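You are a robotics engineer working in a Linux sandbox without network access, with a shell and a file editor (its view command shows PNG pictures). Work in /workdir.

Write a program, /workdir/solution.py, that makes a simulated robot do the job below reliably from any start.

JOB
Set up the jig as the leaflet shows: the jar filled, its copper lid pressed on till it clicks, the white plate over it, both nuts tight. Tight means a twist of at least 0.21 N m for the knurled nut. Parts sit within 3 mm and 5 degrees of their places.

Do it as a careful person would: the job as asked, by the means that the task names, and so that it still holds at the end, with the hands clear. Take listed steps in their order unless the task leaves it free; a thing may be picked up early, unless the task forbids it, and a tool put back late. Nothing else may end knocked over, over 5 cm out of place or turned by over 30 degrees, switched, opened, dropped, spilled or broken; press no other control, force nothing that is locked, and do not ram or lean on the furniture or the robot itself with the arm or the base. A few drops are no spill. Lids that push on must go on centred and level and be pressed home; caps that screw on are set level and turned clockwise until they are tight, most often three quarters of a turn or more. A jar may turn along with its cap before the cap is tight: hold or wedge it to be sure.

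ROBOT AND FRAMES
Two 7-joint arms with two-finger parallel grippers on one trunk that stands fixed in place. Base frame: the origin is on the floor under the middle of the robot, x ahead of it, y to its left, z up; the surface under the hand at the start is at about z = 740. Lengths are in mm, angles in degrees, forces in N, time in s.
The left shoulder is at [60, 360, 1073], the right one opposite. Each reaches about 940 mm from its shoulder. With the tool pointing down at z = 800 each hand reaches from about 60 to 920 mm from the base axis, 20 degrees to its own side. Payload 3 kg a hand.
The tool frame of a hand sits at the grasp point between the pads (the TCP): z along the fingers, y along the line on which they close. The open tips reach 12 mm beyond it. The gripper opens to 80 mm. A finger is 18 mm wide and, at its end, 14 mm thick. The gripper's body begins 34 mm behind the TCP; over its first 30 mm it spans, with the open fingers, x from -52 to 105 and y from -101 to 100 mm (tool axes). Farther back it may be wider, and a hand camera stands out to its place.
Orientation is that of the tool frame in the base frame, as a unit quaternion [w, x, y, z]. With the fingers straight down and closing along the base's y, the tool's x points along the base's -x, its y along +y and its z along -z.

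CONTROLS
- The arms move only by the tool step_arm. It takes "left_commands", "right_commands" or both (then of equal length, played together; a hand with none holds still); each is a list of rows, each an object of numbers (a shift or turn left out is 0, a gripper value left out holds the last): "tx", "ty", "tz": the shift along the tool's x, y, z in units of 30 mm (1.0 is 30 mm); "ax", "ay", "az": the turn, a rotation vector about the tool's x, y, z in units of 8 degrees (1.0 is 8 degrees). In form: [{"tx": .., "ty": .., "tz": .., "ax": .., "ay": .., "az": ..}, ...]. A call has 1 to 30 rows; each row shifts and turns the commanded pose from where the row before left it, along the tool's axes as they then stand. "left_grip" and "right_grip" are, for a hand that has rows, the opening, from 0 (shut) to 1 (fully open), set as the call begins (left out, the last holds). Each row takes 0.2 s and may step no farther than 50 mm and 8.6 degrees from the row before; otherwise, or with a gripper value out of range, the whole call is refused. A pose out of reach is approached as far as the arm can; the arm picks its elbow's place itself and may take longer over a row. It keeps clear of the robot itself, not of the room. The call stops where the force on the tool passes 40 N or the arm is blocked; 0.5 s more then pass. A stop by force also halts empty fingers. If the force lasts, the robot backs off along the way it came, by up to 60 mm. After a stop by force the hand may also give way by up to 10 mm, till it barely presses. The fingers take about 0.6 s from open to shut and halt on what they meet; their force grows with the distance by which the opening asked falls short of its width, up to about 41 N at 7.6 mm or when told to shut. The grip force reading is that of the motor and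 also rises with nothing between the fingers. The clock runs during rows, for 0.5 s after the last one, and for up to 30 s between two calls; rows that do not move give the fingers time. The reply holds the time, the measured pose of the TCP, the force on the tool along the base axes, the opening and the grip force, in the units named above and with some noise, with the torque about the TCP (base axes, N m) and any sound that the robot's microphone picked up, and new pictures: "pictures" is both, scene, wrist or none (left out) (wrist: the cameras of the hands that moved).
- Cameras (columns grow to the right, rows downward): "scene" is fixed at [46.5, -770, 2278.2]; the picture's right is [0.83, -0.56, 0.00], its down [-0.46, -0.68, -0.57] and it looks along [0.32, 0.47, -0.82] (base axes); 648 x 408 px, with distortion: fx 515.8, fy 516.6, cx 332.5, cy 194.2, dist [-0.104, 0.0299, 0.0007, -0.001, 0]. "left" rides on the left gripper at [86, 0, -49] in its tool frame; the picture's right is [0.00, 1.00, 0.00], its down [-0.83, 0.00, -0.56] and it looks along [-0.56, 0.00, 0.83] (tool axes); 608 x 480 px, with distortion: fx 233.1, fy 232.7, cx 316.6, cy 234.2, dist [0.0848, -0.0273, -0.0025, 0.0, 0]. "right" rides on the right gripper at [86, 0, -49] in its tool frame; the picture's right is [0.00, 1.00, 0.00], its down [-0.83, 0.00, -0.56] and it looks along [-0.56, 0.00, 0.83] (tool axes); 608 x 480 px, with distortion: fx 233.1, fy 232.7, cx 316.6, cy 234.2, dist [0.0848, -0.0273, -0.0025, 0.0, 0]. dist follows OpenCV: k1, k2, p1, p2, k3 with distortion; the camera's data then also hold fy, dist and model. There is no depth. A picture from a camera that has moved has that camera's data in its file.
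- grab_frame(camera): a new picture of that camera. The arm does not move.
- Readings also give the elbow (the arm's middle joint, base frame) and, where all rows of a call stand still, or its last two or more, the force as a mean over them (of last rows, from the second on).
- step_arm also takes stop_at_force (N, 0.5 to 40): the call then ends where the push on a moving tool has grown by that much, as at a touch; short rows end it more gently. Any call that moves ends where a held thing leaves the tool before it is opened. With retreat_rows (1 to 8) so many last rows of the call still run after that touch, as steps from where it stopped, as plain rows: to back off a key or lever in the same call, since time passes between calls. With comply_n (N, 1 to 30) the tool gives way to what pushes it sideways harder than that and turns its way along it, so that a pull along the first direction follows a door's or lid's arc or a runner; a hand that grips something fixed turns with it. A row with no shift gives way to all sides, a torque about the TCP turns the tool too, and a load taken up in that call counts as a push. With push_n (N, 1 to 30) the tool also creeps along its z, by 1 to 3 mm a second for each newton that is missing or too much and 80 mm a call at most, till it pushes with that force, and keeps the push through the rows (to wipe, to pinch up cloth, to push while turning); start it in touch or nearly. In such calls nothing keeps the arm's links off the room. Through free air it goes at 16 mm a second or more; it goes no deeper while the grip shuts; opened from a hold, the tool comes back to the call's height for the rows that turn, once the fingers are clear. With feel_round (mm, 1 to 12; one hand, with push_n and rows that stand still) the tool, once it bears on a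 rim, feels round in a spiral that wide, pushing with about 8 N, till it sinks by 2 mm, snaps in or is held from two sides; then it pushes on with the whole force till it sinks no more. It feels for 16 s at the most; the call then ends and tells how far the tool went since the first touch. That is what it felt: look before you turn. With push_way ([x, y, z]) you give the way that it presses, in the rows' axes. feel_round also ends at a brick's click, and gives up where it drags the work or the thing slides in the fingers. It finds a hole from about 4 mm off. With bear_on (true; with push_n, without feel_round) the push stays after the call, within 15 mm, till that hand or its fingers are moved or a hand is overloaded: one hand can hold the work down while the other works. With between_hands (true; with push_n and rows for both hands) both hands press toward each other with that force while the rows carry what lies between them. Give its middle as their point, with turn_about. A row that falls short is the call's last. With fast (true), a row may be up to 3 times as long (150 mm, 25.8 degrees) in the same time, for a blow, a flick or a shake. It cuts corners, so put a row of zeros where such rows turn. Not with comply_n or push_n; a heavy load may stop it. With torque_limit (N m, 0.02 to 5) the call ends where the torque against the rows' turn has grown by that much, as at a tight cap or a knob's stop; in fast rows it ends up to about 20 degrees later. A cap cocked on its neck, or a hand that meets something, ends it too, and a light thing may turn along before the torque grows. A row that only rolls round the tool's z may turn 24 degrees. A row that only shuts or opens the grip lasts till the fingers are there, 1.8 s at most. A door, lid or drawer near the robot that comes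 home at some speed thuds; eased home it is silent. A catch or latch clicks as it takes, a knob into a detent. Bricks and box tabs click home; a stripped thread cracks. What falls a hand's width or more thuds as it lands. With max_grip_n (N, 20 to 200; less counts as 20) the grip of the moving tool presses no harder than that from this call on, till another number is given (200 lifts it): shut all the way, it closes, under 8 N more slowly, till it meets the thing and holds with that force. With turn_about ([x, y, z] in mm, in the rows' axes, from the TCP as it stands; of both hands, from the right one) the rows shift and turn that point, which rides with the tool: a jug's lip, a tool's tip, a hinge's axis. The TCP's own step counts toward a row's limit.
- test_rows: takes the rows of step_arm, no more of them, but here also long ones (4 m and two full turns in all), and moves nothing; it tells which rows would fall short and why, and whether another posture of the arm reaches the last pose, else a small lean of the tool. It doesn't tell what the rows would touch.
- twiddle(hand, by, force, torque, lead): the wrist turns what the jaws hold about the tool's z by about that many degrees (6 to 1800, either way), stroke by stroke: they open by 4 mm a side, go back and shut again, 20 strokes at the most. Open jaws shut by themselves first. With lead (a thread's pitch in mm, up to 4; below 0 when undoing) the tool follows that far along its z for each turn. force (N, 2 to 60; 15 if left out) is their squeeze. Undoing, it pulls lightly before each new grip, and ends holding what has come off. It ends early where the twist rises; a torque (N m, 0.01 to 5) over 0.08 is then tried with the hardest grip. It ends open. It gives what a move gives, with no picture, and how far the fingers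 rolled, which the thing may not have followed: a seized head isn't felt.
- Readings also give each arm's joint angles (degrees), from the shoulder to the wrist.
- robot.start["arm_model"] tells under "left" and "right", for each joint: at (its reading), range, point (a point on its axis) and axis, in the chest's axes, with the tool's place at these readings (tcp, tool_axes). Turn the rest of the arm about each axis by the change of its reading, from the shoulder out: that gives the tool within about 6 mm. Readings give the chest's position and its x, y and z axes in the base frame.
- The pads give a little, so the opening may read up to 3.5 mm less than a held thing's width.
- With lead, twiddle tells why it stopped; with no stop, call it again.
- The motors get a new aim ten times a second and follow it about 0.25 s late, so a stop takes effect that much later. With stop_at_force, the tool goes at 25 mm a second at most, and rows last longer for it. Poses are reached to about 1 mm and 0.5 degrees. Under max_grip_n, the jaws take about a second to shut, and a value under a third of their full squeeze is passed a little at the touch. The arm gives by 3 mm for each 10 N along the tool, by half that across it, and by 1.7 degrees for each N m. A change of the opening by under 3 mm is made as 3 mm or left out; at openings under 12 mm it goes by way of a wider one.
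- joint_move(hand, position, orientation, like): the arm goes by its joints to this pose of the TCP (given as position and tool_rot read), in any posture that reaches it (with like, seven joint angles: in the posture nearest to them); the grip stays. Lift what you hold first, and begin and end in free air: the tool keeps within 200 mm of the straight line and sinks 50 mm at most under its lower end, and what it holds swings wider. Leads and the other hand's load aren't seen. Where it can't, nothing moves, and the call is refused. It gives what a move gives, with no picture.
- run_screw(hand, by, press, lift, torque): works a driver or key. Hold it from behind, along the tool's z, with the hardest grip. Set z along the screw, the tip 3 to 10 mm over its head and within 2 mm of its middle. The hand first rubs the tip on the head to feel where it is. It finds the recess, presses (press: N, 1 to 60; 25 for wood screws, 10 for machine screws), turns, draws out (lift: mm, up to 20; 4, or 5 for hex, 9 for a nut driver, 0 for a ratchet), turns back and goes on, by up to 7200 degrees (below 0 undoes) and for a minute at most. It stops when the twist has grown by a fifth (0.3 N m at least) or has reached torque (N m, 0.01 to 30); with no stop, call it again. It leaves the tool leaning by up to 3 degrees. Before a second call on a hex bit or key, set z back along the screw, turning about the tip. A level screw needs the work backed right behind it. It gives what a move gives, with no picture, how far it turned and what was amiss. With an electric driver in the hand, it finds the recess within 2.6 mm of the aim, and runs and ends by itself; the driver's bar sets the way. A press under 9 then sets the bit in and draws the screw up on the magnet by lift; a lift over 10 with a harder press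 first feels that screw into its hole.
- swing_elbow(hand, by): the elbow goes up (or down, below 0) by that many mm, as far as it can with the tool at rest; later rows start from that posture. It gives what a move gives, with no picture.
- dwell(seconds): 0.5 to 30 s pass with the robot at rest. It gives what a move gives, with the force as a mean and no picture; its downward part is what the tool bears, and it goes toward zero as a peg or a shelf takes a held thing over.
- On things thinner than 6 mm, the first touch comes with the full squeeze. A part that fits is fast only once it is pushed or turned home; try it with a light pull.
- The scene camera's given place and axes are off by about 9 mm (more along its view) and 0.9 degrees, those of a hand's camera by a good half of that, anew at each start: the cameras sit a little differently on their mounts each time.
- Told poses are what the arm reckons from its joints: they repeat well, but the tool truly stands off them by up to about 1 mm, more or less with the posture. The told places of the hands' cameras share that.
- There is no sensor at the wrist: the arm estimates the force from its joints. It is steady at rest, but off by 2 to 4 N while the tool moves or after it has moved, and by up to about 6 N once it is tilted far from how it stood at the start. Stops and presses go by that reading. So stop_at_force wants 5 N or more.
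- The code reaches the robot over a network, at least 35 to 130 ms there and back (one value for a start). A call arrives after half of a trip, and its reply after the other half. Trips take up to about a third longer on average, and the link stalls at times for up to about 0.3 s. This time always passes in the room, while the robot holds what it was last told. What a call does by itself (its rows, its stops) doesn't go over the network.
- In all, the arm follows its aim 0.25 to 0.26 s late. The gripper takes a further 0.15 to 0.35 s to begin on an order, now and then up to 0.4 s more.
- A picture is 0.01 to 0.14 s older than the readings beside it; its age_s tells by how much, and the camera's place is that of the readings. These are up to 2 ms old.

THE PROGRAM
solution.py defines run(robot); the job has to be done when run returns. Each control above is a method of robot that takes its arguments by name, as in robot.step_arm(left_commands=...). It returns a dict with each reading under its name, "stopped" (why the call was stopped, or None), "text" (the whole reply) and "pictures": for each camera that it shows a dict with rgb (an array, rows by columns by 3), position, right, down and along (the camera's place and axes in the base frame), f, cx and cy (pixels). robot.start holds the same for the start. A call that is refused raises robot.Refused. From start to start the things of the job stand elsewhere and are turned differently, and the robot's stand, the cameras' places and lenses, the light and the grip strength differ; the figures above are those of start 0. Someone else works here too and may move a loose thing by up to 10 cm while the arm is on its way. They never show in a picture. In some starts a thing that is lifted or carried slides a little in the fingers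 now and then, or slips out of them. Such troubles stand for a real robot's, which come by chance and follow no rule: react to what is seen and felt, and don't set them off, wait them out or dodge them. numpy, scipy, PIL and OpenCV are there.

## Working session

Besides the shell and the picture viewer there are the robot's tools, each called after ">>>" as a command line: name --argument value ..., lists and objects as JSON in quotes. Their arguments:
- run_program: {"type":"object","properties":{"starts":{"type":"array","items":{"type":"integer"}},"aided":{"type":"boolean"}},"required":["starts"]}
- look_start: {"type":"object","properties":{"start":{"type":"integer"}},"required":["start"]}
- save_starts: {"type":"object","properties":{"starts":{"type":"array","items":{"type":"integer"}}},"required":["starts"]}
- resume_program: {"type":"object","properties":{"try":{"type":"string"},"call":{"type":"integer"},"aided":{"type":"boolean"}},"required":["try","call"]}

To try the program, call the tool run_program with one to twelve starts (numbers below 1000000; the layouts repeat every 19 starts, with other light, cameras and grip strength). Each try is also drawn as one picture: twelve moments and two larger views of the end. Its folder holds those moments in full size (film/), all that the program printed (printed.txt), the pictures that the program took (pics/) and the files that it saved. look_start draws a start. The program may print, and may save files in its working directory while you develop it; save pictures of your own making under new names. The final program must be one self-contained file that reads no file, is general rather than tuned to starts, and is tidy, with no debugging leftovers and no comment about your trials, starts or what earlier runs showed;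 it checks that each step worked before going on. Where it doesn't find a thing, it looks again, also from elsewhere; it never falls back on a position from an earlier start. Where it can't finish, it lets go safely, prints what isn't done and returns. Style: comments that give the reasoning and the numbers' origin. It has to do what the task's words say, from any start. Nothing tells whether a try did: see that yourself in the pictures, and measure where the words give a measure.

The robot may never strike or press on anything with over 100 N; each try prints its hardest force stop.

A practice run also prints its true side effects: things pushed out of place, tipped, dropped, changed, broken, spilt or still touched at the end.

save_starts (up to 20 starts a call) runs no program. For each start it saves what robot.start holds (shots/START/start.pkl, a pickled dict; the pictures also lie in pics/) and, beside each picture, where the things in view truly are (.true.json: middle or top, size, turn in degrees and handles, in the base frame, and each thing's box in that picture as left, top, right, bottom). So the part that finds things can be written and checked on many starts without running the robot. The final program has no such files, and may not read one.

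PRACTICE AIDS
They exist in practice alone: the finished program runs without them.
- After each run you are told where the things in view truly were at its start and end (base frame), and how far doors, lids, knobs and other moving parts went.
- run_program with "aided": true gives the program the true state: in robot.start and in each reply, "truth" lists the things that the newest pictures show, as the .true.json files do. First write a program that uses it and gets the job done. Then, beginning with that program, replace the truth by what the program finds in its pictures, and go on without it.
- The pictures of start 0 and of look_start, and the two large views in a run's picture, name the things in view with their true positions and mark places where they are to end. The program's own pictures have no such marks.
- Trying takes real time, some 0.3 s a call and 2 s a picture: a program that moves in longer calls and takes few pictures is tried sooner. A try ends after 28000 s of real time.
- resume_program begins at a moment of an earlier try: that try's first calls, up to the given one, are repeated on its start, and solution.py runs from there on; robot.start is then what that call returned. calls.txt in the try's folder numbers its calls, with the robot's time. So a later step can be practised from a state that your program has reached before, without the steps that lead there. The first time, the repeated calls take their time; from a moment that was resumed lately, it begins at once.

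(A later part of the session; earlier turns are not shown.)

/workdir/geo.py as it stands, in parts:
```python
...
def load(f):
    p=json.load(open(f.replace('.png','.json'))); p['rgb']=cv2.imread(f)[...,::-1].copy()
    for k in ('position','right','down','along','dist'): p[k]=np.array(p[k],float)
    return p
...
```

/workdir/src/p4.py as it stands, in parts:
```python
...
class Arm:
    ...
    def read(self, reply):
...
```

```bash
cd /workdir; cat > inj.py <<'EOF'
import sys,glob,re
for d in sorted(glob.glob(f'/workdir/runs/{sys.argv[1]}_*'),key=lambda d:int(d.split('start')[-1])):
    L=open(d+'/log.txt').read().split('\n'); print('#####',d.split('/')[-1]); last=None; want=False
    for l in L:
        l=re.sub(' +',' ',l.strip())
        if l.startswith('TRUE'):
            if want and l!=last: print('     ',l[:150]); last=l
            want=False; continue
        want=bool(re.search('stray|survey',l))
        if 'slipped from' in l: continue
        if re.search('INJECT|PRINT|stray|Trace|Error|UNWI|dabbed|limit|blocked|stopped in row \d+ .*force',l) or ('plan' in l and 'tilt 0 ' not in l) or ('SLIP' in l and 'stopped' in l): print('  ',l[:150])
EOF
python inj.py 040
```

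```text
##### 040_start9
   138 INJECT spacer 5 23 [ 722.4 -134.2 764.8]
   172 stray spacer at (727, -149) z752.5 t0 spot 0.86 colour 1.00 share 1.00 | 0:2.00 90:1.23 0:1.88
      TRUE [(728, -148, 752, 0), (663, -92, 752, 0)]
   209 INJECT spacer 31 48 [680.2 217.5 806. ]
   243 stray spacer at (779, 154) z764.5 t0 spot 0.58 colour 1.00 share 0.07 | 0:1.07 90:1.06 17:0.95
      TRUE [(740, -44, 890, 0), (789, 290, 752, 0)]
   259 stray spacer at (789, 290) z752.5 t0 spot 0.58 colour 0.98 share 1.00 | 0:1.98 91:1.12 1:1.87
   323 INJECT washer 13 32 [ 714.5 -176.4 799.8]
   349 stray washer at (715, -172) z744.0 t0 spot 0.86 colour 0.99 share 1.00 | 0:1.99 90:1.10 1:1.87
      TRUE [(716, -171, 744, 0), (713, -376, 744, 0)]
   388 INJECT washer 26 57 [627.6 -58.8 764.3]
   414 stray washer at (643, -45) z744.0 t0 spot 0.69 colour 1.00 share 0.90 | 0:1.90 90:1.15 3:1.77
      TRUE [(740, -45, 916, 0), (643, -44, 744, 180)]
   455 INJECT nut 13 28 [ 720.7 -168.8 824.1]
   481 stray nut at (722, -163) z748.5 t0 spot 0.96 colour 0.91 share 0.95 | 0:1.86 42:1.40 91:1.19 180:1.42 158:1.37
      TRUE [(760, -324, 748, 0), (723, -162, 748, 0)]
   494 INJECT nut 14 23 [ 742.6 -116.6 892.5]
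   528 stray nut at (744, -113) z748.5 t0 spot 0.73 colour 0.68 share 0.72 | 0:1.40 42:1.17 91:1.03 180:1.20 84:0.85
      TRUE [(760, -324, 748, 0), (744, -113, 748, 0)]
   563 INJECT nut 29 59 [612.4 -63.9 764.6]
   589 stray nut at (617, -91) z748.5 t180 spot 0.96 colour 0.91 share 0.98 | 0:1.36 43:1.10 90:1.02 180:1.89 179:1.77
      TRUE [(740, -45, 936, 0), (618, -91, 748, 180)]
   589 plan nut at (617, -91) tilt 180 cost 32.8 right yaw 118 lean 136 [-0. 0. 0.3] [ 716.2 -429.5 758.8] 150 [-0.8 0.5 -0.3]
   635 stray nut at (712, -428) z754.5 t90 spot 0.73 colour 0.94 share 0.86 | 0:0.96 44:1.26 90:1.80 180:0.91 90:1.66
      TRUE [(740, -45, 936, 0), (712, -427, 755, 90)]
   635 plan nut at (712, -428) tilt 90 cost 9.7 right yaw 151 lean 50 [-2.3 -0. 11. ] [739.2 144.6 926.8] 30 [0. 0. 1.]
   649 PRINT the left nut: the right arm was stopped (out of reach); looking again
   682 stray nut at (710, -426) z754.5 t90 spot 0.73 colour 0.95 share 0.86 | 0:1.03 45:1.26 91:1.81 180:0.93 91:1.69
      TRUE [(740, -45, 936, 0), (711, -425, 755, 90)]
   682 plan nut at (710, -426) tilt 90 cost 9.6 right yaw 150 lean 50 [-2.2 -0. 11. ] [739.2 144.6 926.8] 30 [0. 0. 1.]
##### 040_start10
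   136 INJECT spacer 12 29 [ 734. -131.7 771.3]
   170 stray spacer at (739, -120) z752.5 t0 spot 0.80 colour 0.98 share 0.95 | 0:1.93 90:1.08 1:1.81
      TRUE [(695, -104, 752, 0), (738, -120, 752, 0)]
   214 INJECT spacer 20 41 [612.7 55.5 790.7]
   242 stray spacer at (616, -21) z749.7 t90 spot 0.84 colour 1.00 share 0.79 | 0:1.20 90:1.79 90:1.68
      TRUE [(616, -21, 750, 90), (739, -45, 890, 0)]
   242 plan spacer at (616, -21) tilt 90 cost 20.7 left yaw -86 lean 65 [-6.4 -0. 14. ] [646.2 270.8 749.7] -150 [-0.9 -0.5 0. ]
   285 stray spacer at (636, 265) z749.7 t90 spot 0.92 colour 0.99 share 0.94 | 0:1.18 90:1.93 90:1.81
      TRUE [(636, 265, 750, 90), (739, -45, 890, 0)]
   285 plan spacer at (636, 265) tilt 90 cost 10.0 left yaw -148 lean 50 [-6.8 0. 14. ] [739.7 144.8 888.8] -120 [0. 0. 1.]
   346 INJECT washer 14 30 [ 719.9 -173.9 830.7]
   372 stray washer at (717, -174) z744.0 t0 spot 0.89 colour 0.98 share 0.95 | 0:1.92 90:1.10 3:1.80
      TRUE [(716, -174, 744, 0), (685, -333, 744, 0)]
   407 INJECT washer 27 63 [612.2 -3.9 765.7]
   433 stray washer at (618, -3) z744.0 t0 spot 0.86 colour 0.99 share 0.92 | 0:1.91 91:1.16 1:1.79
      TRUE [(740, -46, 916, 0), (617, -3, 744, 0)]
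   474 INJECT nut 8 35 [ 741.3 -269.5 763.4]
   500 stray nut at (699, -251) z748.5 t180 spot 0.96 colour 0.92 share 0.99 | 0:1.27 43:0.98 89:0.92 180:1.92 180:1.82
      TRUE [(699, -252, 748, 180), (893, -308, 748, 0)]
   513 INJECT nut 17 36 [ 768.9 -198.7 802.5]
   537 stray nut at (843, -236) z748.5 t180 spot 0.94 colour 0.92 share 0.94 | 0:1.39 43:1.19 90:1.00 180:1.86 179:1.78
      TRUE [(699, -252, 748, 180), (842, -236, 748, 180)]
   537 plan nut at (699, -251) tilt 180 cost 31.5 right yaw 109 lean 136 [ 0. -0. 0.3] [ 717.4 -354.5 758.8] 150 [-0.8 0.5 -0.3]
   580 stray nut at (843, -237) z748.5 t180 spot 0.97 colour 0.92 share 0.99 | 0:1.27 43:0.98 90:0.93 180:1.91 179:1.84
      TRUE [(716, -351, 755, 90), (842, -236, 748, 180)]
   596 stray nut at (717, -351) z754.5 t90 spot 0.73 colour 0.93 share 0.89 | 0:0.97 43:1.20 90:1.79 180:0.84 90:1.72
   596 plan nut at (717, -351) tilt 90 cost 8.6 right yaw 150 lean 50 [-2.2 -0. 11. ] [740.4 -45.5 929.3] 105 [0. 0. 1.]
   624 plan nut at (843, -236) tilt 180 cost 32.0 right yaw 147 lean 136 [-0. 0. 0.3] [ 717.4 -354.5 758.8] 150 [-0.8 0.5 -0.3]
   668 stray nut at (735, -365) z748.5 t0 spot 0.95 colour 0.94 share 0.97 | 0:1.91 42:1.41 90:1.24 180:1.27 179:1.44
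      TRUE [(740, -45, 936, 0), (734, -365, 748, 0)]
   684 INJECT nut 39 56 [626.4 59.9 818.5]
   705 stray nut at (740, -45) z937.8 t3 spot 0.35 colour 0.96 share 0.91 | 0:0.66 43:0.74 91:0.97 180:0.73 3:1.74
      TRUE [(740, -45, 936, 0), (322, 39, 8, 180)]
   736 stray nut at (743, -39) z927.1 t90 spot 0.39 colour 0.69 share 0.19 | 0:0.57 44:0.69 90:0.88 180:0.69 27:0.20
   753 stray nut at (740, -46) z940.7 t121 spot 0.38 colour 0.97 share 0.37 | 0:0.54 43:0.79 90:0.89 180:0.71 121:1.22
   812 PRINT FAILED the left nut no nut was found
##### 040_start15
   138 INJECT spacer 10 26 [ 740.3 -124.4 780.4]
   172 stray spacer at (593, -75) z752.5 t0 spot 0.70 colour 1.00 share 1.00 | 0:2.00 89:1.06 0:1.88
      TRUE [(593, -76, 752, 0), (606, -171, 750, 90)]
   188 stray spacer at (684, -318) z752.5 t0 spot 0.67 colour 0.67 share 0.22 | 0:0.89 89:0.81 7:0.88
   204 stray spacer at (606, -171) z749.7 t90 spot 0.64 colour 0.89 share 0.64 | 0:0.97 90:1.53 91:1.42
   226 PRINT Stopped: the hand cannot get at the spacer at (606, -171). Not done: the left spacer, the plate, the right washer, the left washer, the righ
##### 040_start16
   139 SLIP spacer 0.0 [614.5 -85. 764.2] stopped in row 7 (right hand):
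   164 stray spacer at (609, -83) z749.7 t90 spot 0.87 colour 0.99 share 0.91 | 0:1.14 90:1.88 90:1.82
      TRUE [(608, -83, 750, 90), (715, -91, 752, 0)]
   164 plan spacer at (609, -83) tilt 90 cost 9.4 right yaw 133 lean 50 [-6.9 0. 14. ] [739.9 -44.6 890. ] 105 [0. 0. 1.]
   200 INJECT spacer 25 53 [621.8 -20.8 765.1]
   226 stray spacer at (620, -1) z749.7 t90 spot 0.77 colour 0.99 share 0.98 | 0:1.34 90:1.98 1:1.22
      TRUE [(740, -45, 890, 180), (620, -2, 750, 90)]
   226 plan spacer at (620, -1) tilt 90 cost 11.1 right yaw 152 lean 50 [-6.8 0. 14. ] [740.2 145.4 890. ] -15 [0. 0. 1.]
   296 INJECT washer 9 32 [ 693.8 -192.8 763.7]
   322 stray washer at (694, -188) z744.0 t0 spot 0.98 colour 0.97 share 0.98 | 0:1.95 90:0.99 2:1.83
      TRUE [(693, -188, 744, 0), (686, -360, 744, 0)]
   361 INJECT washer 42 65 [614.4 172.7 765.8]
   388 stray washer at (641, 189) z744.0 t0 spot 0.91 colour 0.99 share 1.00 | 0:1.99 90:1.22 2:1.87
      TRUE [(739, -45, 916, 0), (641, 189, 744, 180)]
   407 dabbed 0 [0. 0. 0.] [739. 145.9 945.3]
   426 INJECT nut 5 35 [ 730.8 -296.1 764.2]
   452 stray nut at (728, -213) z748.5 t180 spot 0.93 colour 0.90 share 0.89 | 0:1.23 43:0.97 89:0.93 180:1.79 180:1.71
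      TRUE [(727, -214, 748, 180), (886, -315, 748, 0)]
   464 INJECT nut 16 37 [ 782.3 -202.7 776.7]
   490 stray nut at (727, -214) z748.5 t180 spot 0.96 colour 0.89 share 0.91 | 0:1.27 43:0.94 89:0.98 180:1.79 178:1.70
      TRUE [(727, -214, 748, 180), (781, -203, 748, 0)]
   506 stray nut at (782, -203) z748.5 t0 spot 0.93 colour 0.93 share 0.87 | 0:1.80 42:1.29 90:1.24 180:1.26 4:1.68
   527 plan nut at (728, -213) tilt 180 cost 32.1 right yaw 148 lean 136 [-0. 0. 0.3] [ 717.1 -428.6 758.8] 150 [-0.8 0.5 -0.3]
   571 stray nut at (713, -426) z754.5 t90 spot 0.69 colour 0.90 share 0.85 | 0:0.91 43:1.22 91:1.70 180:0.84 91:1.66
      TRUE [(713, -426, 755, 90), (740, -45, 936, 0)]
   571 plan nut at (713, -426) tilt 90 cost 9.7 right yaw 151 lean 50 [-2.3 0. 11. ] [740.2 145.4 928.5] 30 [0. 0. 1.]
   585 INJECT nut 31 61 [641.9 -73.5 793.1]
   611 stray nut at (565, -79) z748.5 t180 spot 0.96 colour 0.91 share 0.91 | 0:1.23 43:0.98 89:0.97 180:1.82 179:1.71
      TRUE [(565, -79, 748, 180), (740, -45, 936, 0)]
   611 plan nut at (565, -79) tilt 180 cost 32.9 right yaw 126 lean 136 [-0. -0. 0.3] [ 640.8 -460.3 758.8] 135 [-0.7 0.7 -0.3]
   626 SLIP nut 0.0 [ 639.8 -445.9 781.8] stopped in row 30 (right hand)
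   651 stray nut at (664, -490) z748.5 t180 spot 0.93 colour 0.90 share 0.98 | 0:1.25 43:0.95 89:0.92 180:1.87 179:1.78
      TRUE [(663, -489, 748, 180), (740, -45, 936, 0)]
   651 plan nut at (664, -490) tilt 180 cost 30.7 right yaw 127 lean 136 [0. 0. 0.3] [ 670.8 -475.3 758.8] 135 [-0.7 0.7 -0.3]
   697 stray nut at (666, -475) z754.5 t90 spot 0.69 colour 0.91 share 0.83 | 0:0.93 43:1.19 90:1.73 180:0.82 90:1.63
      TRUE [(666, -475, 754, 90), (740, -45, 936, 0)]
   697 plan nut at (666, -475) tilt 90 cost 9.4 right yaw 137 lean 50 [-2.2 -0. 11. ] [740.2 145.4 928.5] 30 [0. 0. 1.]
   713 PRINT the left nut: the right arm was stopped (out of reach); looking again
   746 stray nut at (636, -456) z754.5 t90 spot 0.69 colour 0.90 share 0.87 | 0:0.95 43:1.22 91:1.74 180:0.78 91:1.67
      TRUE [(636, -455, 754, 90), (740, -45, 936, 0)]
   746 plan nut at (636, -456) tilt 90 cost 9.8 right yaw 151 lean 50 [-2.3 -0. 11. ] [740.2 145.4 928.5] 30 [0. 0. 1.]
   758 PRINT the left nut: the right arm was stopped (out of reach); looking again
   792 stray nut at (637, -456) z754.5 t90 spot 0.69 colour 0.91 share 0.85 | 0:0.92 43:1.25 91:1.75 180:0.88 91:1.66
   792 plan nut at (637, -456) tilt 90 cost 9.8 right yaw 151 lean 50 [-2.3 0. 11. ] [740.2 145.4 928.5] 30 [0. 0. 1.]/workdir/inj.py:11: SyntaxWarning: invalid escape sequence '\d'
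  if re.search('INJECT|PRINT|stray|Trace|Error|UNWI|dabbed|limit|blocked|stopped in row \d+ .*force',l) or ('plan' in l and 'tilt 0 ' not in l) or ('SLIP' in l and 'stopped' in l): print('  ',l[:150])
```

```bash
cd /workdir && for x in "040_start9 649" "040_start16 713" "040_start16 758"; do set -- $x; awk -v n=$2 '$1>=n-3 && $1<=n+1' runs/$1/log.txt | cut -c1-260; awk -v n=$2 '$1>=n-3 && $1<=n+2' runs/$1/joints.txt | sed -E 's/ step_arm.*\|//'; done; python - <<'EOF'
import pickle,glob
d=pickle.load(open(sorted(glob.glob('/workdir/shots/*/start.pkl'))[0],'rb'))
m=d['arm_model']['right']
print(m.keys() if hasattr(m,'keys') else type(m))
import pprint; pprint.pprint(m,width=200,compact=True)
EOF
```

```text
647 grip 28.6 [ 709.  -426.8  757.7] [ 1.   0.8 -1.6]
647 way 59 top 2 high rows 28
      649 ['right hand out of reach, approached as far as the arm can: row 2 (row 2: joint 6 at its end (1 is at the shoulder); short by 3.0 mm and 1.0 degrees)']
649 PRINT the left nut: the right arm was stopped (out of reach); looking again
650 way 34 top 62 high rows 2
646 40 68 -58 110 -55 -26 -69 709 -427 758
647 40 68 -58 110 -55 -26 -69 709 -427 758
648 -10 48 40 123 22 -21 -57 632 -70 801
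649 -3 48 36 125 16 -33 -42 624 -52 812
650 -4 46 36 126 17 -32 -41 624 -52 825
651 13 42 -20 107 -106 7 -44 706 -389 781
711 grip 28.1 [ 662.6 -472.9  757.1] [-1.  -0.1  1.8]
711 way 60 top 2 high rows 29
      713 ['right hand out of reach, approached as far as the arm can: row 1 (row 1: joint 6 at its end (1 is at the shoulder); short by 3.0 mm and 1.0 degrees)']
713 PRINT the left nut: the right arm was stopped (out of reach); looking again
714 way 32 top 63 high rows 2
710 -38 44 28 115 -117 35 -51 663 -473 757
711 -38 44 28 116 -117 35 -51 663 -473 757
712 12 40 4 129 -27 -32 4 618 -105 809
713 3 42 20 131 -7 -33 -17 616 -95 811
714 2 40 20 132 -7 -32 -16 617 -95 823
715 -14 34 4 120 -129 18 -36 636 -441 780
756 grip 28.1 [ 633.3 -453.9  756.8] [ 0.2 -1.6  2.9]
756 way 60 top 3 high rows 30
      758 ['right hand out of reach, approached as far as the arm can: row 1 (row 1: joint 6 at its end (1 is at the shoulder); short by 14.0 mm and 5.0 degrees)']
758 PRINT the left nut: the right arm was stopped (out of reach); looking again
759 way 33 top 62 high rows 2
755 -24 38 13 119 -134 22 -37 633 -454 757
756 -24 38 13 119 -134 22 -37 633 -454 757
757 -5 44 28 131 0 -32 -28 618 -100 808
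758 -5 44 29 131 0 -32 -28 618 -99 809
759 -5 42 29 132 1 -31 -28 618 -100 821
760 -12 33 3 121 -130 18 -33 629 -435 780
dict_keys(['at', 'range', 'point', 'axis', 'slides', 'tcp', 'tool_axes'])
{'at': [5.55, -5.85, 3.48, 110.17, 0.38, 75.66, 8.97],
 'axis': [[0.0, 0.0, 1.0], [-0.0967, 0.9953, 0.0], [-0.1014, -0.0098, 0.9948], [-0.1566, 0.9877, -0.0062], [0.9572, 0.1502, -0.2475], [-0.1549, 0.9879, 0.0002], [0.0001, 0.0002, -1.0]],
 'point': [[60.0, -360.0, 0.0], [60.0, -360.0, 0.0], [28.0, -363.1, 314.4], [109.0, -350.2, 322.7], [496.7, -288.9, 307.6], [496.7, -288.9, 307.6], [583.6, -275.2, 200.6]],
 'range': [[-164.0, 164.0], [-99.0, 99.0], [-164.0, 164.0], [6.0, 174.0], [-164.0, 164.0], [-33.0, 179.0], [-209.0, 119.0]],
 'slides': [False, False, False, False, False, False, False],
 'tcp': [583.6, -275.2, 100.6],
 'tool_axes': [[-1.0, 0.001, -0.0001], [0.001, 1.0, 0.0002], [0.0001, 0.0002, -1.0]]}
```

```bash
cd /workdir && ls && wc -l src/*.py && cat build.sh mk.py
```

```text
build.sh
cal0.npy
cal1.py
cal2.py
cal3.py
dev.py
exp
exp.py
fell.py
geo.py
inj.py
kin.py
lib0.py
mk.py
mont.py
pics
plans.sh
runs
shots
solution.py
src
src_v1
src_v2
src_v3
src_v4
start0
summ.py
t1.py
t10.py
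t11.py
t12.py
t13.py
t14.py
t15.py
t16.py
t17.py
t18.py
t19.py
t2.py
t20.py
t21.py
t22.py
t23.py
t24.py
t25.py
t26.py
t27.py
t28.py
t3.py
t4.py
t5.py
t6.py
t7.py
t8.py
t9.py
v
vis0.py
   127 src/p1.py
   237 src/p2.py
   466 src/p3.py
   334 src/p4.py
   754 src/p5.py
    49 src/z_dev.py
  1967 total
cd /workdir; if [ "$1" = final ]; then cat src/p*.py > solution.py; else cat src/p*.py src/z_dev.py > solution.py; fi; python -c "import solution"
"""mk.py [TRY CALL LAST] [drops-dict]  -> solution.py"""
import sys,glob,base64,zlib
s=''.join(open(f).read() for f in sorted(glob.glob('/workdir/src/p*.py'))+['/workdir/src/z_dev.py'])
a=sys.argv[1:]
if a and a[-1].startswith('{'):
    s+=f"\nDROPS={a.pop()}\n"+open('/workdir/exp/inject.py').read()
if a:
    s+=f"\nSTATE={base64.b64encode(zlib.compress(open(f'/workdir/runs/{a[0]}/state_{a[1]}.pkl','rb').read()))!r}\nLAST={a[2]!r}\n"+open('/workdir/exp/restore.py').read()
open('/workdir/solution.py','w').write(s)
```

```bash
cd /workdir && cat src/p1.py && cat src/p4.py
```

```text
"""Set up the hold-down jig: ring, jar, three bundles, lid, spacers, plate, washers, nuts.

Lengths are in mm, angles in degrees, forces in N, all in the robot's base frame.
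"""
import collections
import contextlib
import itertools

import cv2
import numpy as np
from scipy.ndimage import gaussian_filter1d, map_coordinates
from scipy.optimize import least_squares
from scipy.spatial import cKDTree
from scipy.spatial.transform import Rotation

# ---------------------------------------------------------------------------
# Sizes. The parts are the same at every start; they were measured with the
# calibrated hand cameras and with the jaws. Heights count from the floor.
# ---------------------------------------------------------------------------
TABLE = 740.0
BASE_HALF = (78.5, 125.5)       # the jig's black base, half sizes
BASE_TOP = TABLE + 12
DISC_RADIUS, DISC_TOP = 54.5, TABLE + 16
POST_Y, POST_RADIUS, SHOULDER = 95.0, 10.0, TABLE + 137.5
STUD_RADIUS, STUD_TOP = 4.0, TABLE + 196

# Each part's radius (of the plate, half its length) and height.
SIZE = {"ring": (67.0, 18.0), "jar": (54.5, 142.0), "bundle": (22.0, 110.0), "lid": (55.5, 14.0),
        "spacer": (10.0, 25.0), "plate": (120.0, 10.0), "washer": (12.0, 8.0), "nut": (14.7, 17.0)}
RING_WALL, JAR_FLOOR, BUNDLE_WIDTH, NUT_COLLAR, HOLE_RADIUS = 11.2, 4.0, 43.0, (8.0, 7.0), 4.6
PLATE_HALF, REST_HALF, REST_HEIGHT = (120.0, 29.0), (72.0, 32.0), 14.0
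LEAFLET_LENGTH, LABEL_ARC = 330.0, 81.5
REVERSIBLE = ("ring", "spacer", "plate", "washer")      # the same either way up

ORIGIN, UP = np.zeros(3), np.array([0.0, 0.0, 1.0])
CAMERA_IN_TOOL = np.array([86.0, 0.0, -49.0])


class Failed(Exception):
    """A step could not be done."""


# ---------------------------------------------------------------------------
# Geometry
# ---------------------------------------------------------------------------
def turn(vector):
    """Rotation matrix of a rotation vector in degrees."""
    return Rotation.from_rotvec(np.asarray(vector, float), degrees=True).as_matrix()


def spin(yaw):
    c, s = np.cos(np.radians(yaw)), np.sin(np.radians(yaw))
    return np.array([[c, -s, 0.0], [s, c, 0.0], [0.0, 0.0, 1.0]])


def heading(yaw):
    return np.array([np.cos(np.radians(yaw)), np.sin(np.radians(yaw)), 0.0])


def bearing(vector):
    return float(np.degrees(np.arctan2(vector[1], vector[0])))


def frame_about(axis, yaw):
    """The frame with this z axis whose y axis is nearest to heading(yaw + 90)."""
    across = heading(yaw + 90)
    across = unit(across - (across @ axis) * axis)
    return np.array([np.cross(across, axis), across, axis]).T


def tool_axes(yaw, pitch=0.0, roll=0.0):
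    """Fingers down. The camera looks along heading(yaw); pitch leans the fingers that way."""
    angles = np.stack(np.broadcast_arrays(yaw, -pitch, roll), -1)
    return Rotation.from_euler("ZYX", angles, degrees=True).as_matrix() * (-1, 1, -1)


def tool_angles(axes, near):
    """Yaw, pitch and roll of a tool frame; the yaw lies within half a turn of `near`."""
    yaw, lean, roll = Rotation.from_matrix(axes * (-1, 1, -1)).as_euler("ZYX", degrees=True)
    return np.array([near + wrap(yaw - near), -lean, roll])


def at(point, z):
    return np.array([point[0], point[1], z], float)


def apart(a, b):
    """Distance over the table."""
    return float(np.hypot(a[0] - b[0], a[1] - b[1]))


def unit(v):
    v = np.asarray(v, float)
    return v / (np.linalg.norm(v, axis=-1, keepdims=True) + 1e-9)


def wrap(angle, period=360.0):
    return (angle + period / 2) % period - period / 2


# An edge is three arrays: its points, its tangents and the directions to its outside.
def line(a, b, outside, n):
    a, b = np.asarray(a, float), np.asarray(b, float)
    steps = (np.arange(n)[:, None] + 0.5) / n
    return a + steps * (b - a), np.tile(unit(b - a), (n, 1)), np.tile(unit(outside), (n, 1))


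def circle(centre, radius, n, first=0.0, last=360.0, outward=1.0, upward=0.0):
    a = np.radians(first + (last - first) * (np.arange(n) + 0.5) / n)
    out = np.c_[np.cos(a), np.sin(a), 0 * a]
    return centre + radius * out, np.c_[-np.sin(a), np.cos(a), 0 * a], outward * out + upward * UP


def join(*edges):
    return tuple(np.vstack(part) for part in zip(*edges))


def tube(foot, radius, height):
    """Points about 5 mm apart on an upright tube."""
    ring = circle(foot, radius, int(max(8, 1.3 * radius)))[0]
    return np.vstack([ring + z * UP for z in np.linspace(0, height, int(height / 7) + 2)])


def block(foot, half, height, yaw):
    """Points about 5 mm apart on the top of a low block."""
    a, b = (np.linspace(-h, h, int(h / 2.5) + 1) for h in half)
    return (foot + height * UP + a[:, None, None] * heading(yaw) + b[:, None] * heading(yaw + 90)).reshape(-1, 3)


# ---------------------------------------------------------------------------
# The arms
# ---------------------------------------------------------------------------
TIP = 12.0                      # the finger tips reach this far past the TCP
TIP_GAP = 1.5                   # and stay this far over what a part lies on, as heights are known to 1 mm
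TRAVEL = STUD_TOP + 35          # at this height of the TCP an empty, upright hand clears the studs
ROW_MM, ROW_DEGREES = 36.0, 7.0     # a row may be 50 mm and 8.6 degrees at the most
CARRY_MM = 14.0                 # with a load, 70 mm a second: what is lost at speed skids or topples
CARRY_GAP = 24.0                # from this height a lost part falls clear of the fingers and is not tripped by them
STILL = [{}]


class Arm:
    """One arm. step_arm's rows are relative, so the pose last asked for is kept here."""

    def __init__(self, robot, name):
        self.robot, self.name, self.side = robot, name, 1 if name == "left" else -1
        self.shoulder = np.array([60.0, 360.0 * self.side, 1073.0])
        self.mid_yaw = -60.0 * self.side    # the last joint turns 140 degrees either way from here
        self.mount, self.jig, self.camera_offsets, self.clicks = np.zeros(6), None, [], 0
        self.read(robot.start)
        self.anchor()
        self.plain_joints = self.joints

    def read(self, reply):
        w, x, y, z = self.quaternion = list(reply[self.name + "_tool_rot"])
        self.joints = list(reply[self.name + "_joint angles"])
        self.axes = Rotation.from_quat([x, y, z, w]).as_matrix()
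        self.position = np.array(reply[self.name + "_position"], float)
        self.force = np.array(reply[self.name + "_ft_force"], float)
        self.torque = np.array(reply[self.name + "_wrist_torque"], float)
        self.width = reply[self.name + "_gripper_width"]
        self.stopped, self.text = reply.get("stopped") or "", reply.get("text", "")
        self.clicks += "snap" in self.text or "click" in self.text

    def anchor(self):
        """Take the measured pose as the one asked for: so it is after a stop or a felt move."""
        self.aim, self.angles = self.position.copy(), tool_angles(self.axes, self.mid_yaw)

    def play(self, rows, opening=None, **options):
        options[self.name + "_commands"] = rows
        if opening is not None:
            options[self.name + "_grip"] = float(np.clip(opening / 80, 0, 1))
        self.read(self.robot.step_arm(**options))

    def follow(self, points, angles, opening=None, **options):
        """One row for each of these poses. Gives False if something stopped the arm on its way.

        The yaw is never wrapped, so that the wrist stays within its range.
        """
        start, frames, rows = self.aim, tool_axes(*np.vstack([self.angles, angles]).T), []
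        for axes, following, way in zip(frames, frames[1:], np.diff(np.vstack([start, points]), axis=0)):
            twist = Rotation.from_matrix(axes.T @ following).as_rotvec(degrees=True)
            rows.append(dict(zip(("tx", "ty", "tz", "ax", "ay", "az"), map(float, [*axes.T @ way / 30, *twist / 8]))))
        for first in range(0, len(rows), 30):
            self.play(rows[first:first + 30], opening, **options)
            if "as much as was asked" in self.stopped:
                # After a touch the aim lies on the line, as far as the tool got.
                way = unit(points[-1] - start)
                self.aim = start + way * ((self.position - start) @ way)
                return False
            if self.stopped or "out of reach" in self.text:
                self.anchor()
                return False
        self.aim, self.angles = np.array(points[-1], float), np.array(angles[-1], float)
        return True

    def move(self, position, angles=None, step=ROW_MM, **options):
        """A straight line, bent toward the shoulder where it leaves the arm's reach."""
        angles = self.angles if angles is None else angles
        n = int(max(np.linalg.norm(position - self.aim) / step, np.linalg.norm(angles - self.angles) / ROW_DEGREES)) + 1
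        points, angles = np.linspace(self.aim, position, n + 1)[1:], np.linspace(self.angles, angles, n + 1)[1:]
        for i in range(n - 1):
            points[i] = self.within_reach(points[i], tool_axes(*angles[i]), 4)
        return self.follow(points, angles, **options)

    def settle(self, position, angles, within=0.3):
        """A short move in free air; then take out what it missed by (friction leaves up to 1 mm)."""
        for attempt in range(4):
            skew = np.degrees(Rotation.from_matrix(self.axes.T @ tool_axes(*angles)).magnitude())
            if apart(self.position, position) < within and abs(self.position[2] - position[2]) < 1.5 and skew < 0.6:
                break
            if attempt:
                self.anchor()
            if not self.move(position, angles, step=15):
                break

    def lower(self, z, force=7.0):
        """Go straight down to z, unless something is touched first. Gives True at a touch."""
        return not self.move(at(self.aim, z), step=4.5 if self.aim[2] - z > 40 else 3.2, stop_at_force=force)

    def rise(self, z, step=ROW_MM):
        if self.aim[2] < z - 0.5:
            self.move(self.within_reach(at(self.aim, z), self.axes, 3), step=step)

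    def wound_up(self):
        """Where the upper arm stands upright, joints 1 and 3 can drift against each other to their stops at 164."""
        return max(abs(self.joints[0]), abs(self.joints[2])) > 90

    def unwind(self):
        self.read(self.robot.joint_move(hand=self.name, position=list(map(float, self.position)),
                                        orientation=self.quaternion, like=self.plain_joints))
        self.anchor()

    def jaws(self, opening, force=200.0):
        self.play(STILL, opening, max_grip_n=force)

    def press(self, force, rows, **options):
        """Push straight down, however the tool leans."""
        self.play(STILL * rows, push_n=force, push_way=list(map(float, -UP @ self.axes)), **options)
        self.anchor()

    def look(self):
        """A picture. Its told place is off the told TCP by a steady 1 to 2 mm, which is taken out."""
        picture = self.robot.grab_frame(camera=self.name)["pictures"][self.name]
        self.camera_offsets.append(picture["position"] - self.position - self.axes @ CAMERA_IN_TOOL)
        place = picture["position"] - np.median(self.camera_offsets, 0)
        return View(dict(picture, position=place), self.mount, self.width)

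    def wrist(self, position, axes):
        """By the robot's arm_model the wrist lies 207 mm behind the TCP and 88 mm to the side, toward the arm."""
        z = axes[..., 2]
        d = self.shoulder - position
        return position - 207 * z + 88 * unit(d - z * np.sum(d * z, -1, keepdims=True))

    def spare_reach(self, position, axes):
        """How far the arm is from being stretched out: the wrist gets at most 719 mm from the shoulder."""
        return 719 - np.linalg.norm(self.wrist(position, axes) - self.shoulder, axis=-1)

    def within_reach(self, position, axes, spare):
        position = np.array(position, float)
        while self.spare_reach(position, axes) < spare and apart(position, self.shoulder) > 100:
            position -= 2 * unit(at(position - self.shoulder, 0))
        return position

    def yaws(self, step, through=0.0):
        """The yaws that the wrist can take, in steps that pass through a given one."""
        yaws = through + step * np.arange(-np.ceil(540 / step), np.ceil(540 / step))
        return yaws[abs(yaws - self.mid_yaw) < 138]

    def awkwardness(self, position, axes, yaw, opening, obstacles, least_gap=1.0):
        """The cost of coming straight down to a pose; infinite if that cannot be."""
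        swing = abs(yaw - self.mid_yaw)
        spare = self.spare_reach(np.array([position, at(position, max(position[2], TRAVEL + 20))]), axes).min()
        if spare < 5 or swing > 138:
            return np.inf
        fingers, body = clearances(position, axes, opening, obstacles)
        body = min(body, np.linalg.norm(obstacles - self.wrist(position, axes), axis=1).min(initial=200) - WRIST_RADIUS)
        if fingers < least_gap or body < 4:
            return np.inf
        return (max(10 / max(fingers, 1) - 1, 0) + max(18 / (body - 2) - 1, 0) + max(30 / spare - 1, 0)
                + (swing / 110) ** 4 + 0.001 * abs(yaw))


# The hand behind the fingers as boxes in the tool frame (low and high corner).
HAND = np.array([[[-26, -101, -175], [26, 101, -35]],       # body
                 [[-56, -18, -88], [-25, 18, -40]],         # block opposite the camera
                 [[25, -20, -120], [110, 20, -46]],         # camera and its bracket
                 [[-47, -22, -280], [47, 22, -105]],        # the round flange, as two boxes
                 [[-38, -40, -280], [38, 40, -105]]])
WRIST_RADIUS = 90.0


def hang(axes):
    """How far the finger tips, and the rest of the hand, hang under the TCP."""
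    return (-TIP * axes[2, 2] + 9.5 * abs(axes[2, 0]),
            -np.minimum(HAND[:, 0] * axes[2], HAND[:, 1] * axes[2]).sum(1).min())


def outside_by(gaps):
    """Signed distance from a box, given how far a point lies outside it along each axis."""
    return np.linalg.norm(np.maximum(gaps, 0), axis=-1) + np.minimum(gaps.max(-1), 0)


def clearances(position, axes, opening, obstacles):
    """The gaps from the fingers, and from the rest of the hand, to the obstacles or the table."""
    tips, lowest = position[2] - np.array(hang(axes))
    tips -= (opening / 2 + 14.5) * abs(axes[2, 1])
    if tips < TABLE or lowest < TABLE:
        return -1, -1
    local = (obstacles[obstacles[:, 2] > lowest - 18] - position) @ axes
    body = outside_by(np.maximum(HAND[:, 0, None] - local, local - HAND[:, 1, None])).min(initial=50)
    # What lies lower than the tips is not in the fingers' way. A finger is 14.5 mm
    # thick at its end and slants outward to 26 mm at its root.
    local = (obstacles[obstacles[:, 2] > tips - 0.5] - position) @ axes
    x, y, z = abs(local[:, 0]), abs(local[:, 1]) - opening / 2, local[:, 2]
    across = np.maximum(-y, y - np.interp(z, (-21, -4), (26, 14.5)))
    fingers = outside_by(np.c_[x - np.interp(z, (-21, -19), (11, 9)), across, np.maximum(z - TIP, -40 - z)])
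    return fingers.min(initial=50), min(body, lowest - TABLE)


def hand_points(opening):
    """Points some 20 mm apart on the fingers and on the front faces of the hand's boxes."""
    points = [[(x, side * (opening / 2 + y), z) for x in (-9, 9) for side in (1, -1) for y, z in ((0, TIP), (14, TIP), (26, -21))]]
    for low, high in HAND:
        xs, ys = (np.linspace(a, b, int((b - a) / 22) + 2) for a, b in zip(low[:2], high[:2]))
        points.append([(x, y, high[2]) for x in xs for y in ys])
        points.append([(x, y, max(low[2], high[2] - 40)) for x in xs[[0, -1]] for y in ys])
    return np.vstack(points)


# ---------------------------------------------------------------------------
# Grips
# ---------------------------------------------------------------------------
# Near the table the camera allows a lean of 28 degrees one way, the block opposite it 45 the other.
PITCHES = (0, 10, -10, 18, -18, 25, -25, 28, -32, -40, -44, -52)
# The jaws' opening while they hold each part; the pads give about a millimetre.
HELD_WIDTH = {"ring": 11.2, "jar": 1.6, "bundle": 42.0, "lid": 71.2, "spacer": 19.0,
              "plate": 57.6, "washer": 23.2, "nut": 28.8}
# The opening on the way to a part, and a narrow one for letting it go and for cramped places.
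OPENINGS = {"ring": (28, 20), "jar": (24, 16), "bundle": (62, 47), "lid": (50, 50), "spacer": (32, 25),
            "plate": (80, 68), "washer": (36, 29), "nut": (42, 35)}


class Grip:
    """How a part is held: the TCP and the tool's axes in the part's frame, spun so that the jaws close along y."""

    def __init__(self, arm, kind, yaw, lean, offset, cost=0.0):
        self.arm, self.kind, self.yaw, self.lean, self.cost = arm, kind, yaw, lean, cost + 0.12 * abs(lean)
        self.offset, self.stance = np.array(offset, float), tool_axes(0, lean)
        self.opening, self.release = OPENINGS[kind]

    def pose(self, foot, yaw, axis=UP):
        """The TCP and the tool's axes that put the part there."""
        frame = frame_about(axis, yaw)
        return foot + frame @ self.offset, frame @ self.stance

    def on(self, part):
        """The TCP and the tool's angles that take the part."""
        position, axes = self.pose(part.foot, self.yaw, part.axis)
        return position, tool_angles(axes, self.yaw)

    def held(self):
        """The part as the hand should now be holding it."""
        frame = self.arm.axes @ self.stance.T
        return Part(self.kind, self.arm.position - frame @ self.offset, frame)


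def grips_on(part, arm):
    """All ways in which an arm might take a part as it lies."""
    kind, lowest = part.kind, part.surface()[:, 2].min()
    if kind == "plate":
        yaws = arm.yaws(180, part.yaw)
    else:
        yaws = arm.yaws(7.5 if abs(part.axis[2]) > 0.5 else 180, bearing(part.axis) if part.tilt > 3 else 0)
    for pitch, yaw in itertools.product(PITCHES, yaws):
        frame = frame_about(part.axis, yaw)
        lean = wrap(pitch + np.degrees(np.arctan2(-frame[2, 0], frame[2, 2])))
        if abs(frame[2, 1]) > 0.4 or (abs(lean) > 46 and kind in ("ring", "jar", "lid", "plate")):
            continue
        low = max(hang(tool_axes(0, lean))[0], TIP) + TIP_GAP
        if kind == "ring":          # by its wall, high enough for the inner finger to clear the disc
            offsets = [(0, side * (part.radius - RING_WALL / 2), low + 4.3) for side in (1, -1)]
        elif kind == "jar":         # too wide for the jaws: by its rim
            offsets = [(0, side * (part.radius - 1), part.height - 8) for side in (1, -1)]
        elif kind == "lid":         # from inside, as fingers outside would meet the jar
            offsets = [(0, 0, low + 1.8)]
        elif kind == "plate":
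            offsets = [(0, 0, z) for z in (low - 2.5, low)]
        elif kind == "bundle" and part.tilt < 20:   # by its very top, which ends 28 mm under the jar's rim
            offsets = [(x - 7 * np.sin(np.radians(lean)), 0, part.height + 1) for x in (-4, 4)]
        else:                       # on its axis, and higher where the tips would meet what it lies on
            height = {"bundle": 98, "spacer": 19 if part.tilt < 20 else 14, "washer": 4, "nut": 14.8 if part.tilt < 20 else 11}[kind]
            lift = lowest + max(hang(tool_axes(0, pitch))[0], TIP) + TIP_GAP - (part.foot + height * part.axis)[2]
            offsets = [height * UP + max(lift, 0) * frame[2]]
            # Beside the base or another part the fingers may have to stand a little off the middle, or higher.
            for shift in [4 * heading(yaw), -4 * heading(yaw)] + [6.5 * UP] * (kind == "spacer" and part.tilt < 20):
                yield Grip(arm, kind, yaw, lean, offsets[0] + shift @ frame, 3)
        for offset in offsets:
            yield Grip(arm, kind, yaw, lean, offset)


def low_way(grip, goal, angles, cloud, risk):
    """Rows that carry a held part to a pose, round things rather than over them, so that a fall is short.

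    The way is a Bezier curve, found by random search, that keeps 13 mm from all in the cloud.
    risk(points) weighs a fall there. Gives the TCP's places and the tool's angles.
    """
    arm, cell, margin = grip.arm, 4.0, 13.0
    corner = np.array([WORK_X[0], WORK_Y[0]]) - 200
    heights = np.full((int(np.ptp(WORK_X) / cell) + 100, int(np.ptp(WORK_Y) / cell) + 100), TABLE + CARRY_GAP - margin, np.float32)

    def cells(points):
        return tuple(np.clip((points[..., i] - corner[i]) / cell, 0, heights.shape[i] - 1).astype(int) for i in (0, 1))

    np.maximum.at(heights, cells(cloud), cloud[:, 2])
    heights = cv2.dilate(heights, (np.linalg.norm(kernel_grid(margin, cell), axis=-1) <= margin + 1).astype(np.uint8))

    t = np.linspace(0, 1, 70)[:, None]
    turns = arm.angles + (angles - arm.angles) * np.interp(t, (0.05, 0.6), (0, 1))
    frames = tool_axes(*turns.T)
    part = (SKIN[grip.kind] - grip.offset) @ grip.stance
    part = part[np.unique(np.round(part * (1, 1, 0.3) / 7), axis=0, return_index=True)[1]]
    part = np.vstack([part, ((SKIN[grip.kind][SKIN[grip.kind][:, 2] == 0] - grip.offset) @ grip.stance)[::2]])
    body = np.vstack([hand_points(HELD_WIDTH[grip.kind]), part]) @ frames.transpose(0, 2, 1)
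    straight = arm.aim + t * (goal - arm.aim)
    wrist = (arm.wrist(straight, frames) - straight)[:, None] + block(ORIGIN, (65, 65), -55, 0)[::17]
    body, foot = np.concatenate([body, wrist], 1), frames @ (-grip.offset @ grip.stance)

    def way(via):
        flat = (1 - t) ** 3 * arm.aim[:2] + 3 * t * (1 - t) * ((1 - t) * via[0] + t * via[1]) + t ** 3 * goal[:2]
        least = np.max(heights[cells(flat[:, None] + body[..., :2])] - body[..., 2], 1) + margin
        least[[0, -1]] = np.maximum(least[[0, -1]], (arm.aim[2] + margin, goal[2]))
        gone = np.r_[0, np.cumsum(np.linalg.norm(np.diff(flat, axis=0), axis=1))]
        points = np.c_[flat, np.max(least - 4 * abs(gone - gone[:, None]), 1)]      # slopes of 4 to 1 at most
        return np.vstack([arm.aim, points, goal])

    def cost(via):
        points = way(via)
        under = np.vstack([foot[:1], foot]) + (points[1:] + points[:-1]) / 2
        lengths = np.linalg.norm(np.diff(points, axis=0), axis=1)
        overreach = np.maximum(5 - arm.spare_reach(points[1:-1], frames), 0)
        return lengths @ (1 + risk(under) * (under[:, 2] - TABLE) / 30) + 200 * overreach.sum()

    via, rng = np.linspace(arm.aim[:2], goal[:2], 4)[1:3], np.random.default_rng(0)
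    for spread, n in ((250, 150), (140, 50), (90, 30), (50, 30), (25, 30)):
        via = min([via, *(via + rng.normal(0, spread, (n, 2, 2)))], key=cost)
    return in_rows(way(via), np.vstack([arm.angles, turns, angles]))


def in_rows(points, angles):
    """The fewest rows, each of the length that a row may have, that stay within 3 mm of a way."""
    fine = np.linspace(0, len(points) - 1, 12 * len(points) - 11)
    points, angles = (np.array([np.interp(fine, range(len(a)), c) for c in a.T]).T for a in (points, angles))
    kept = [0]
    for i in range(1, len(points)):
        chord, between = points[i] - points[kept[-1]], points[kept[-1]:i] - points[kept[-1]]
        if i > kept[-1] + 1 and (np.linalg.norm(chord) > CARRY_MM or np.linalg.norm(angles[i] - angles[kept[-1]]) > ROW_DEGREES
                                 or np.linalg.norm(np.cross(between, unit(chord)), axis=1).max() > 3):
            kept.append(i - 1)
    kept = kept[1:] + [len(points) - 1]
    return points[kept], angles[kept]
```

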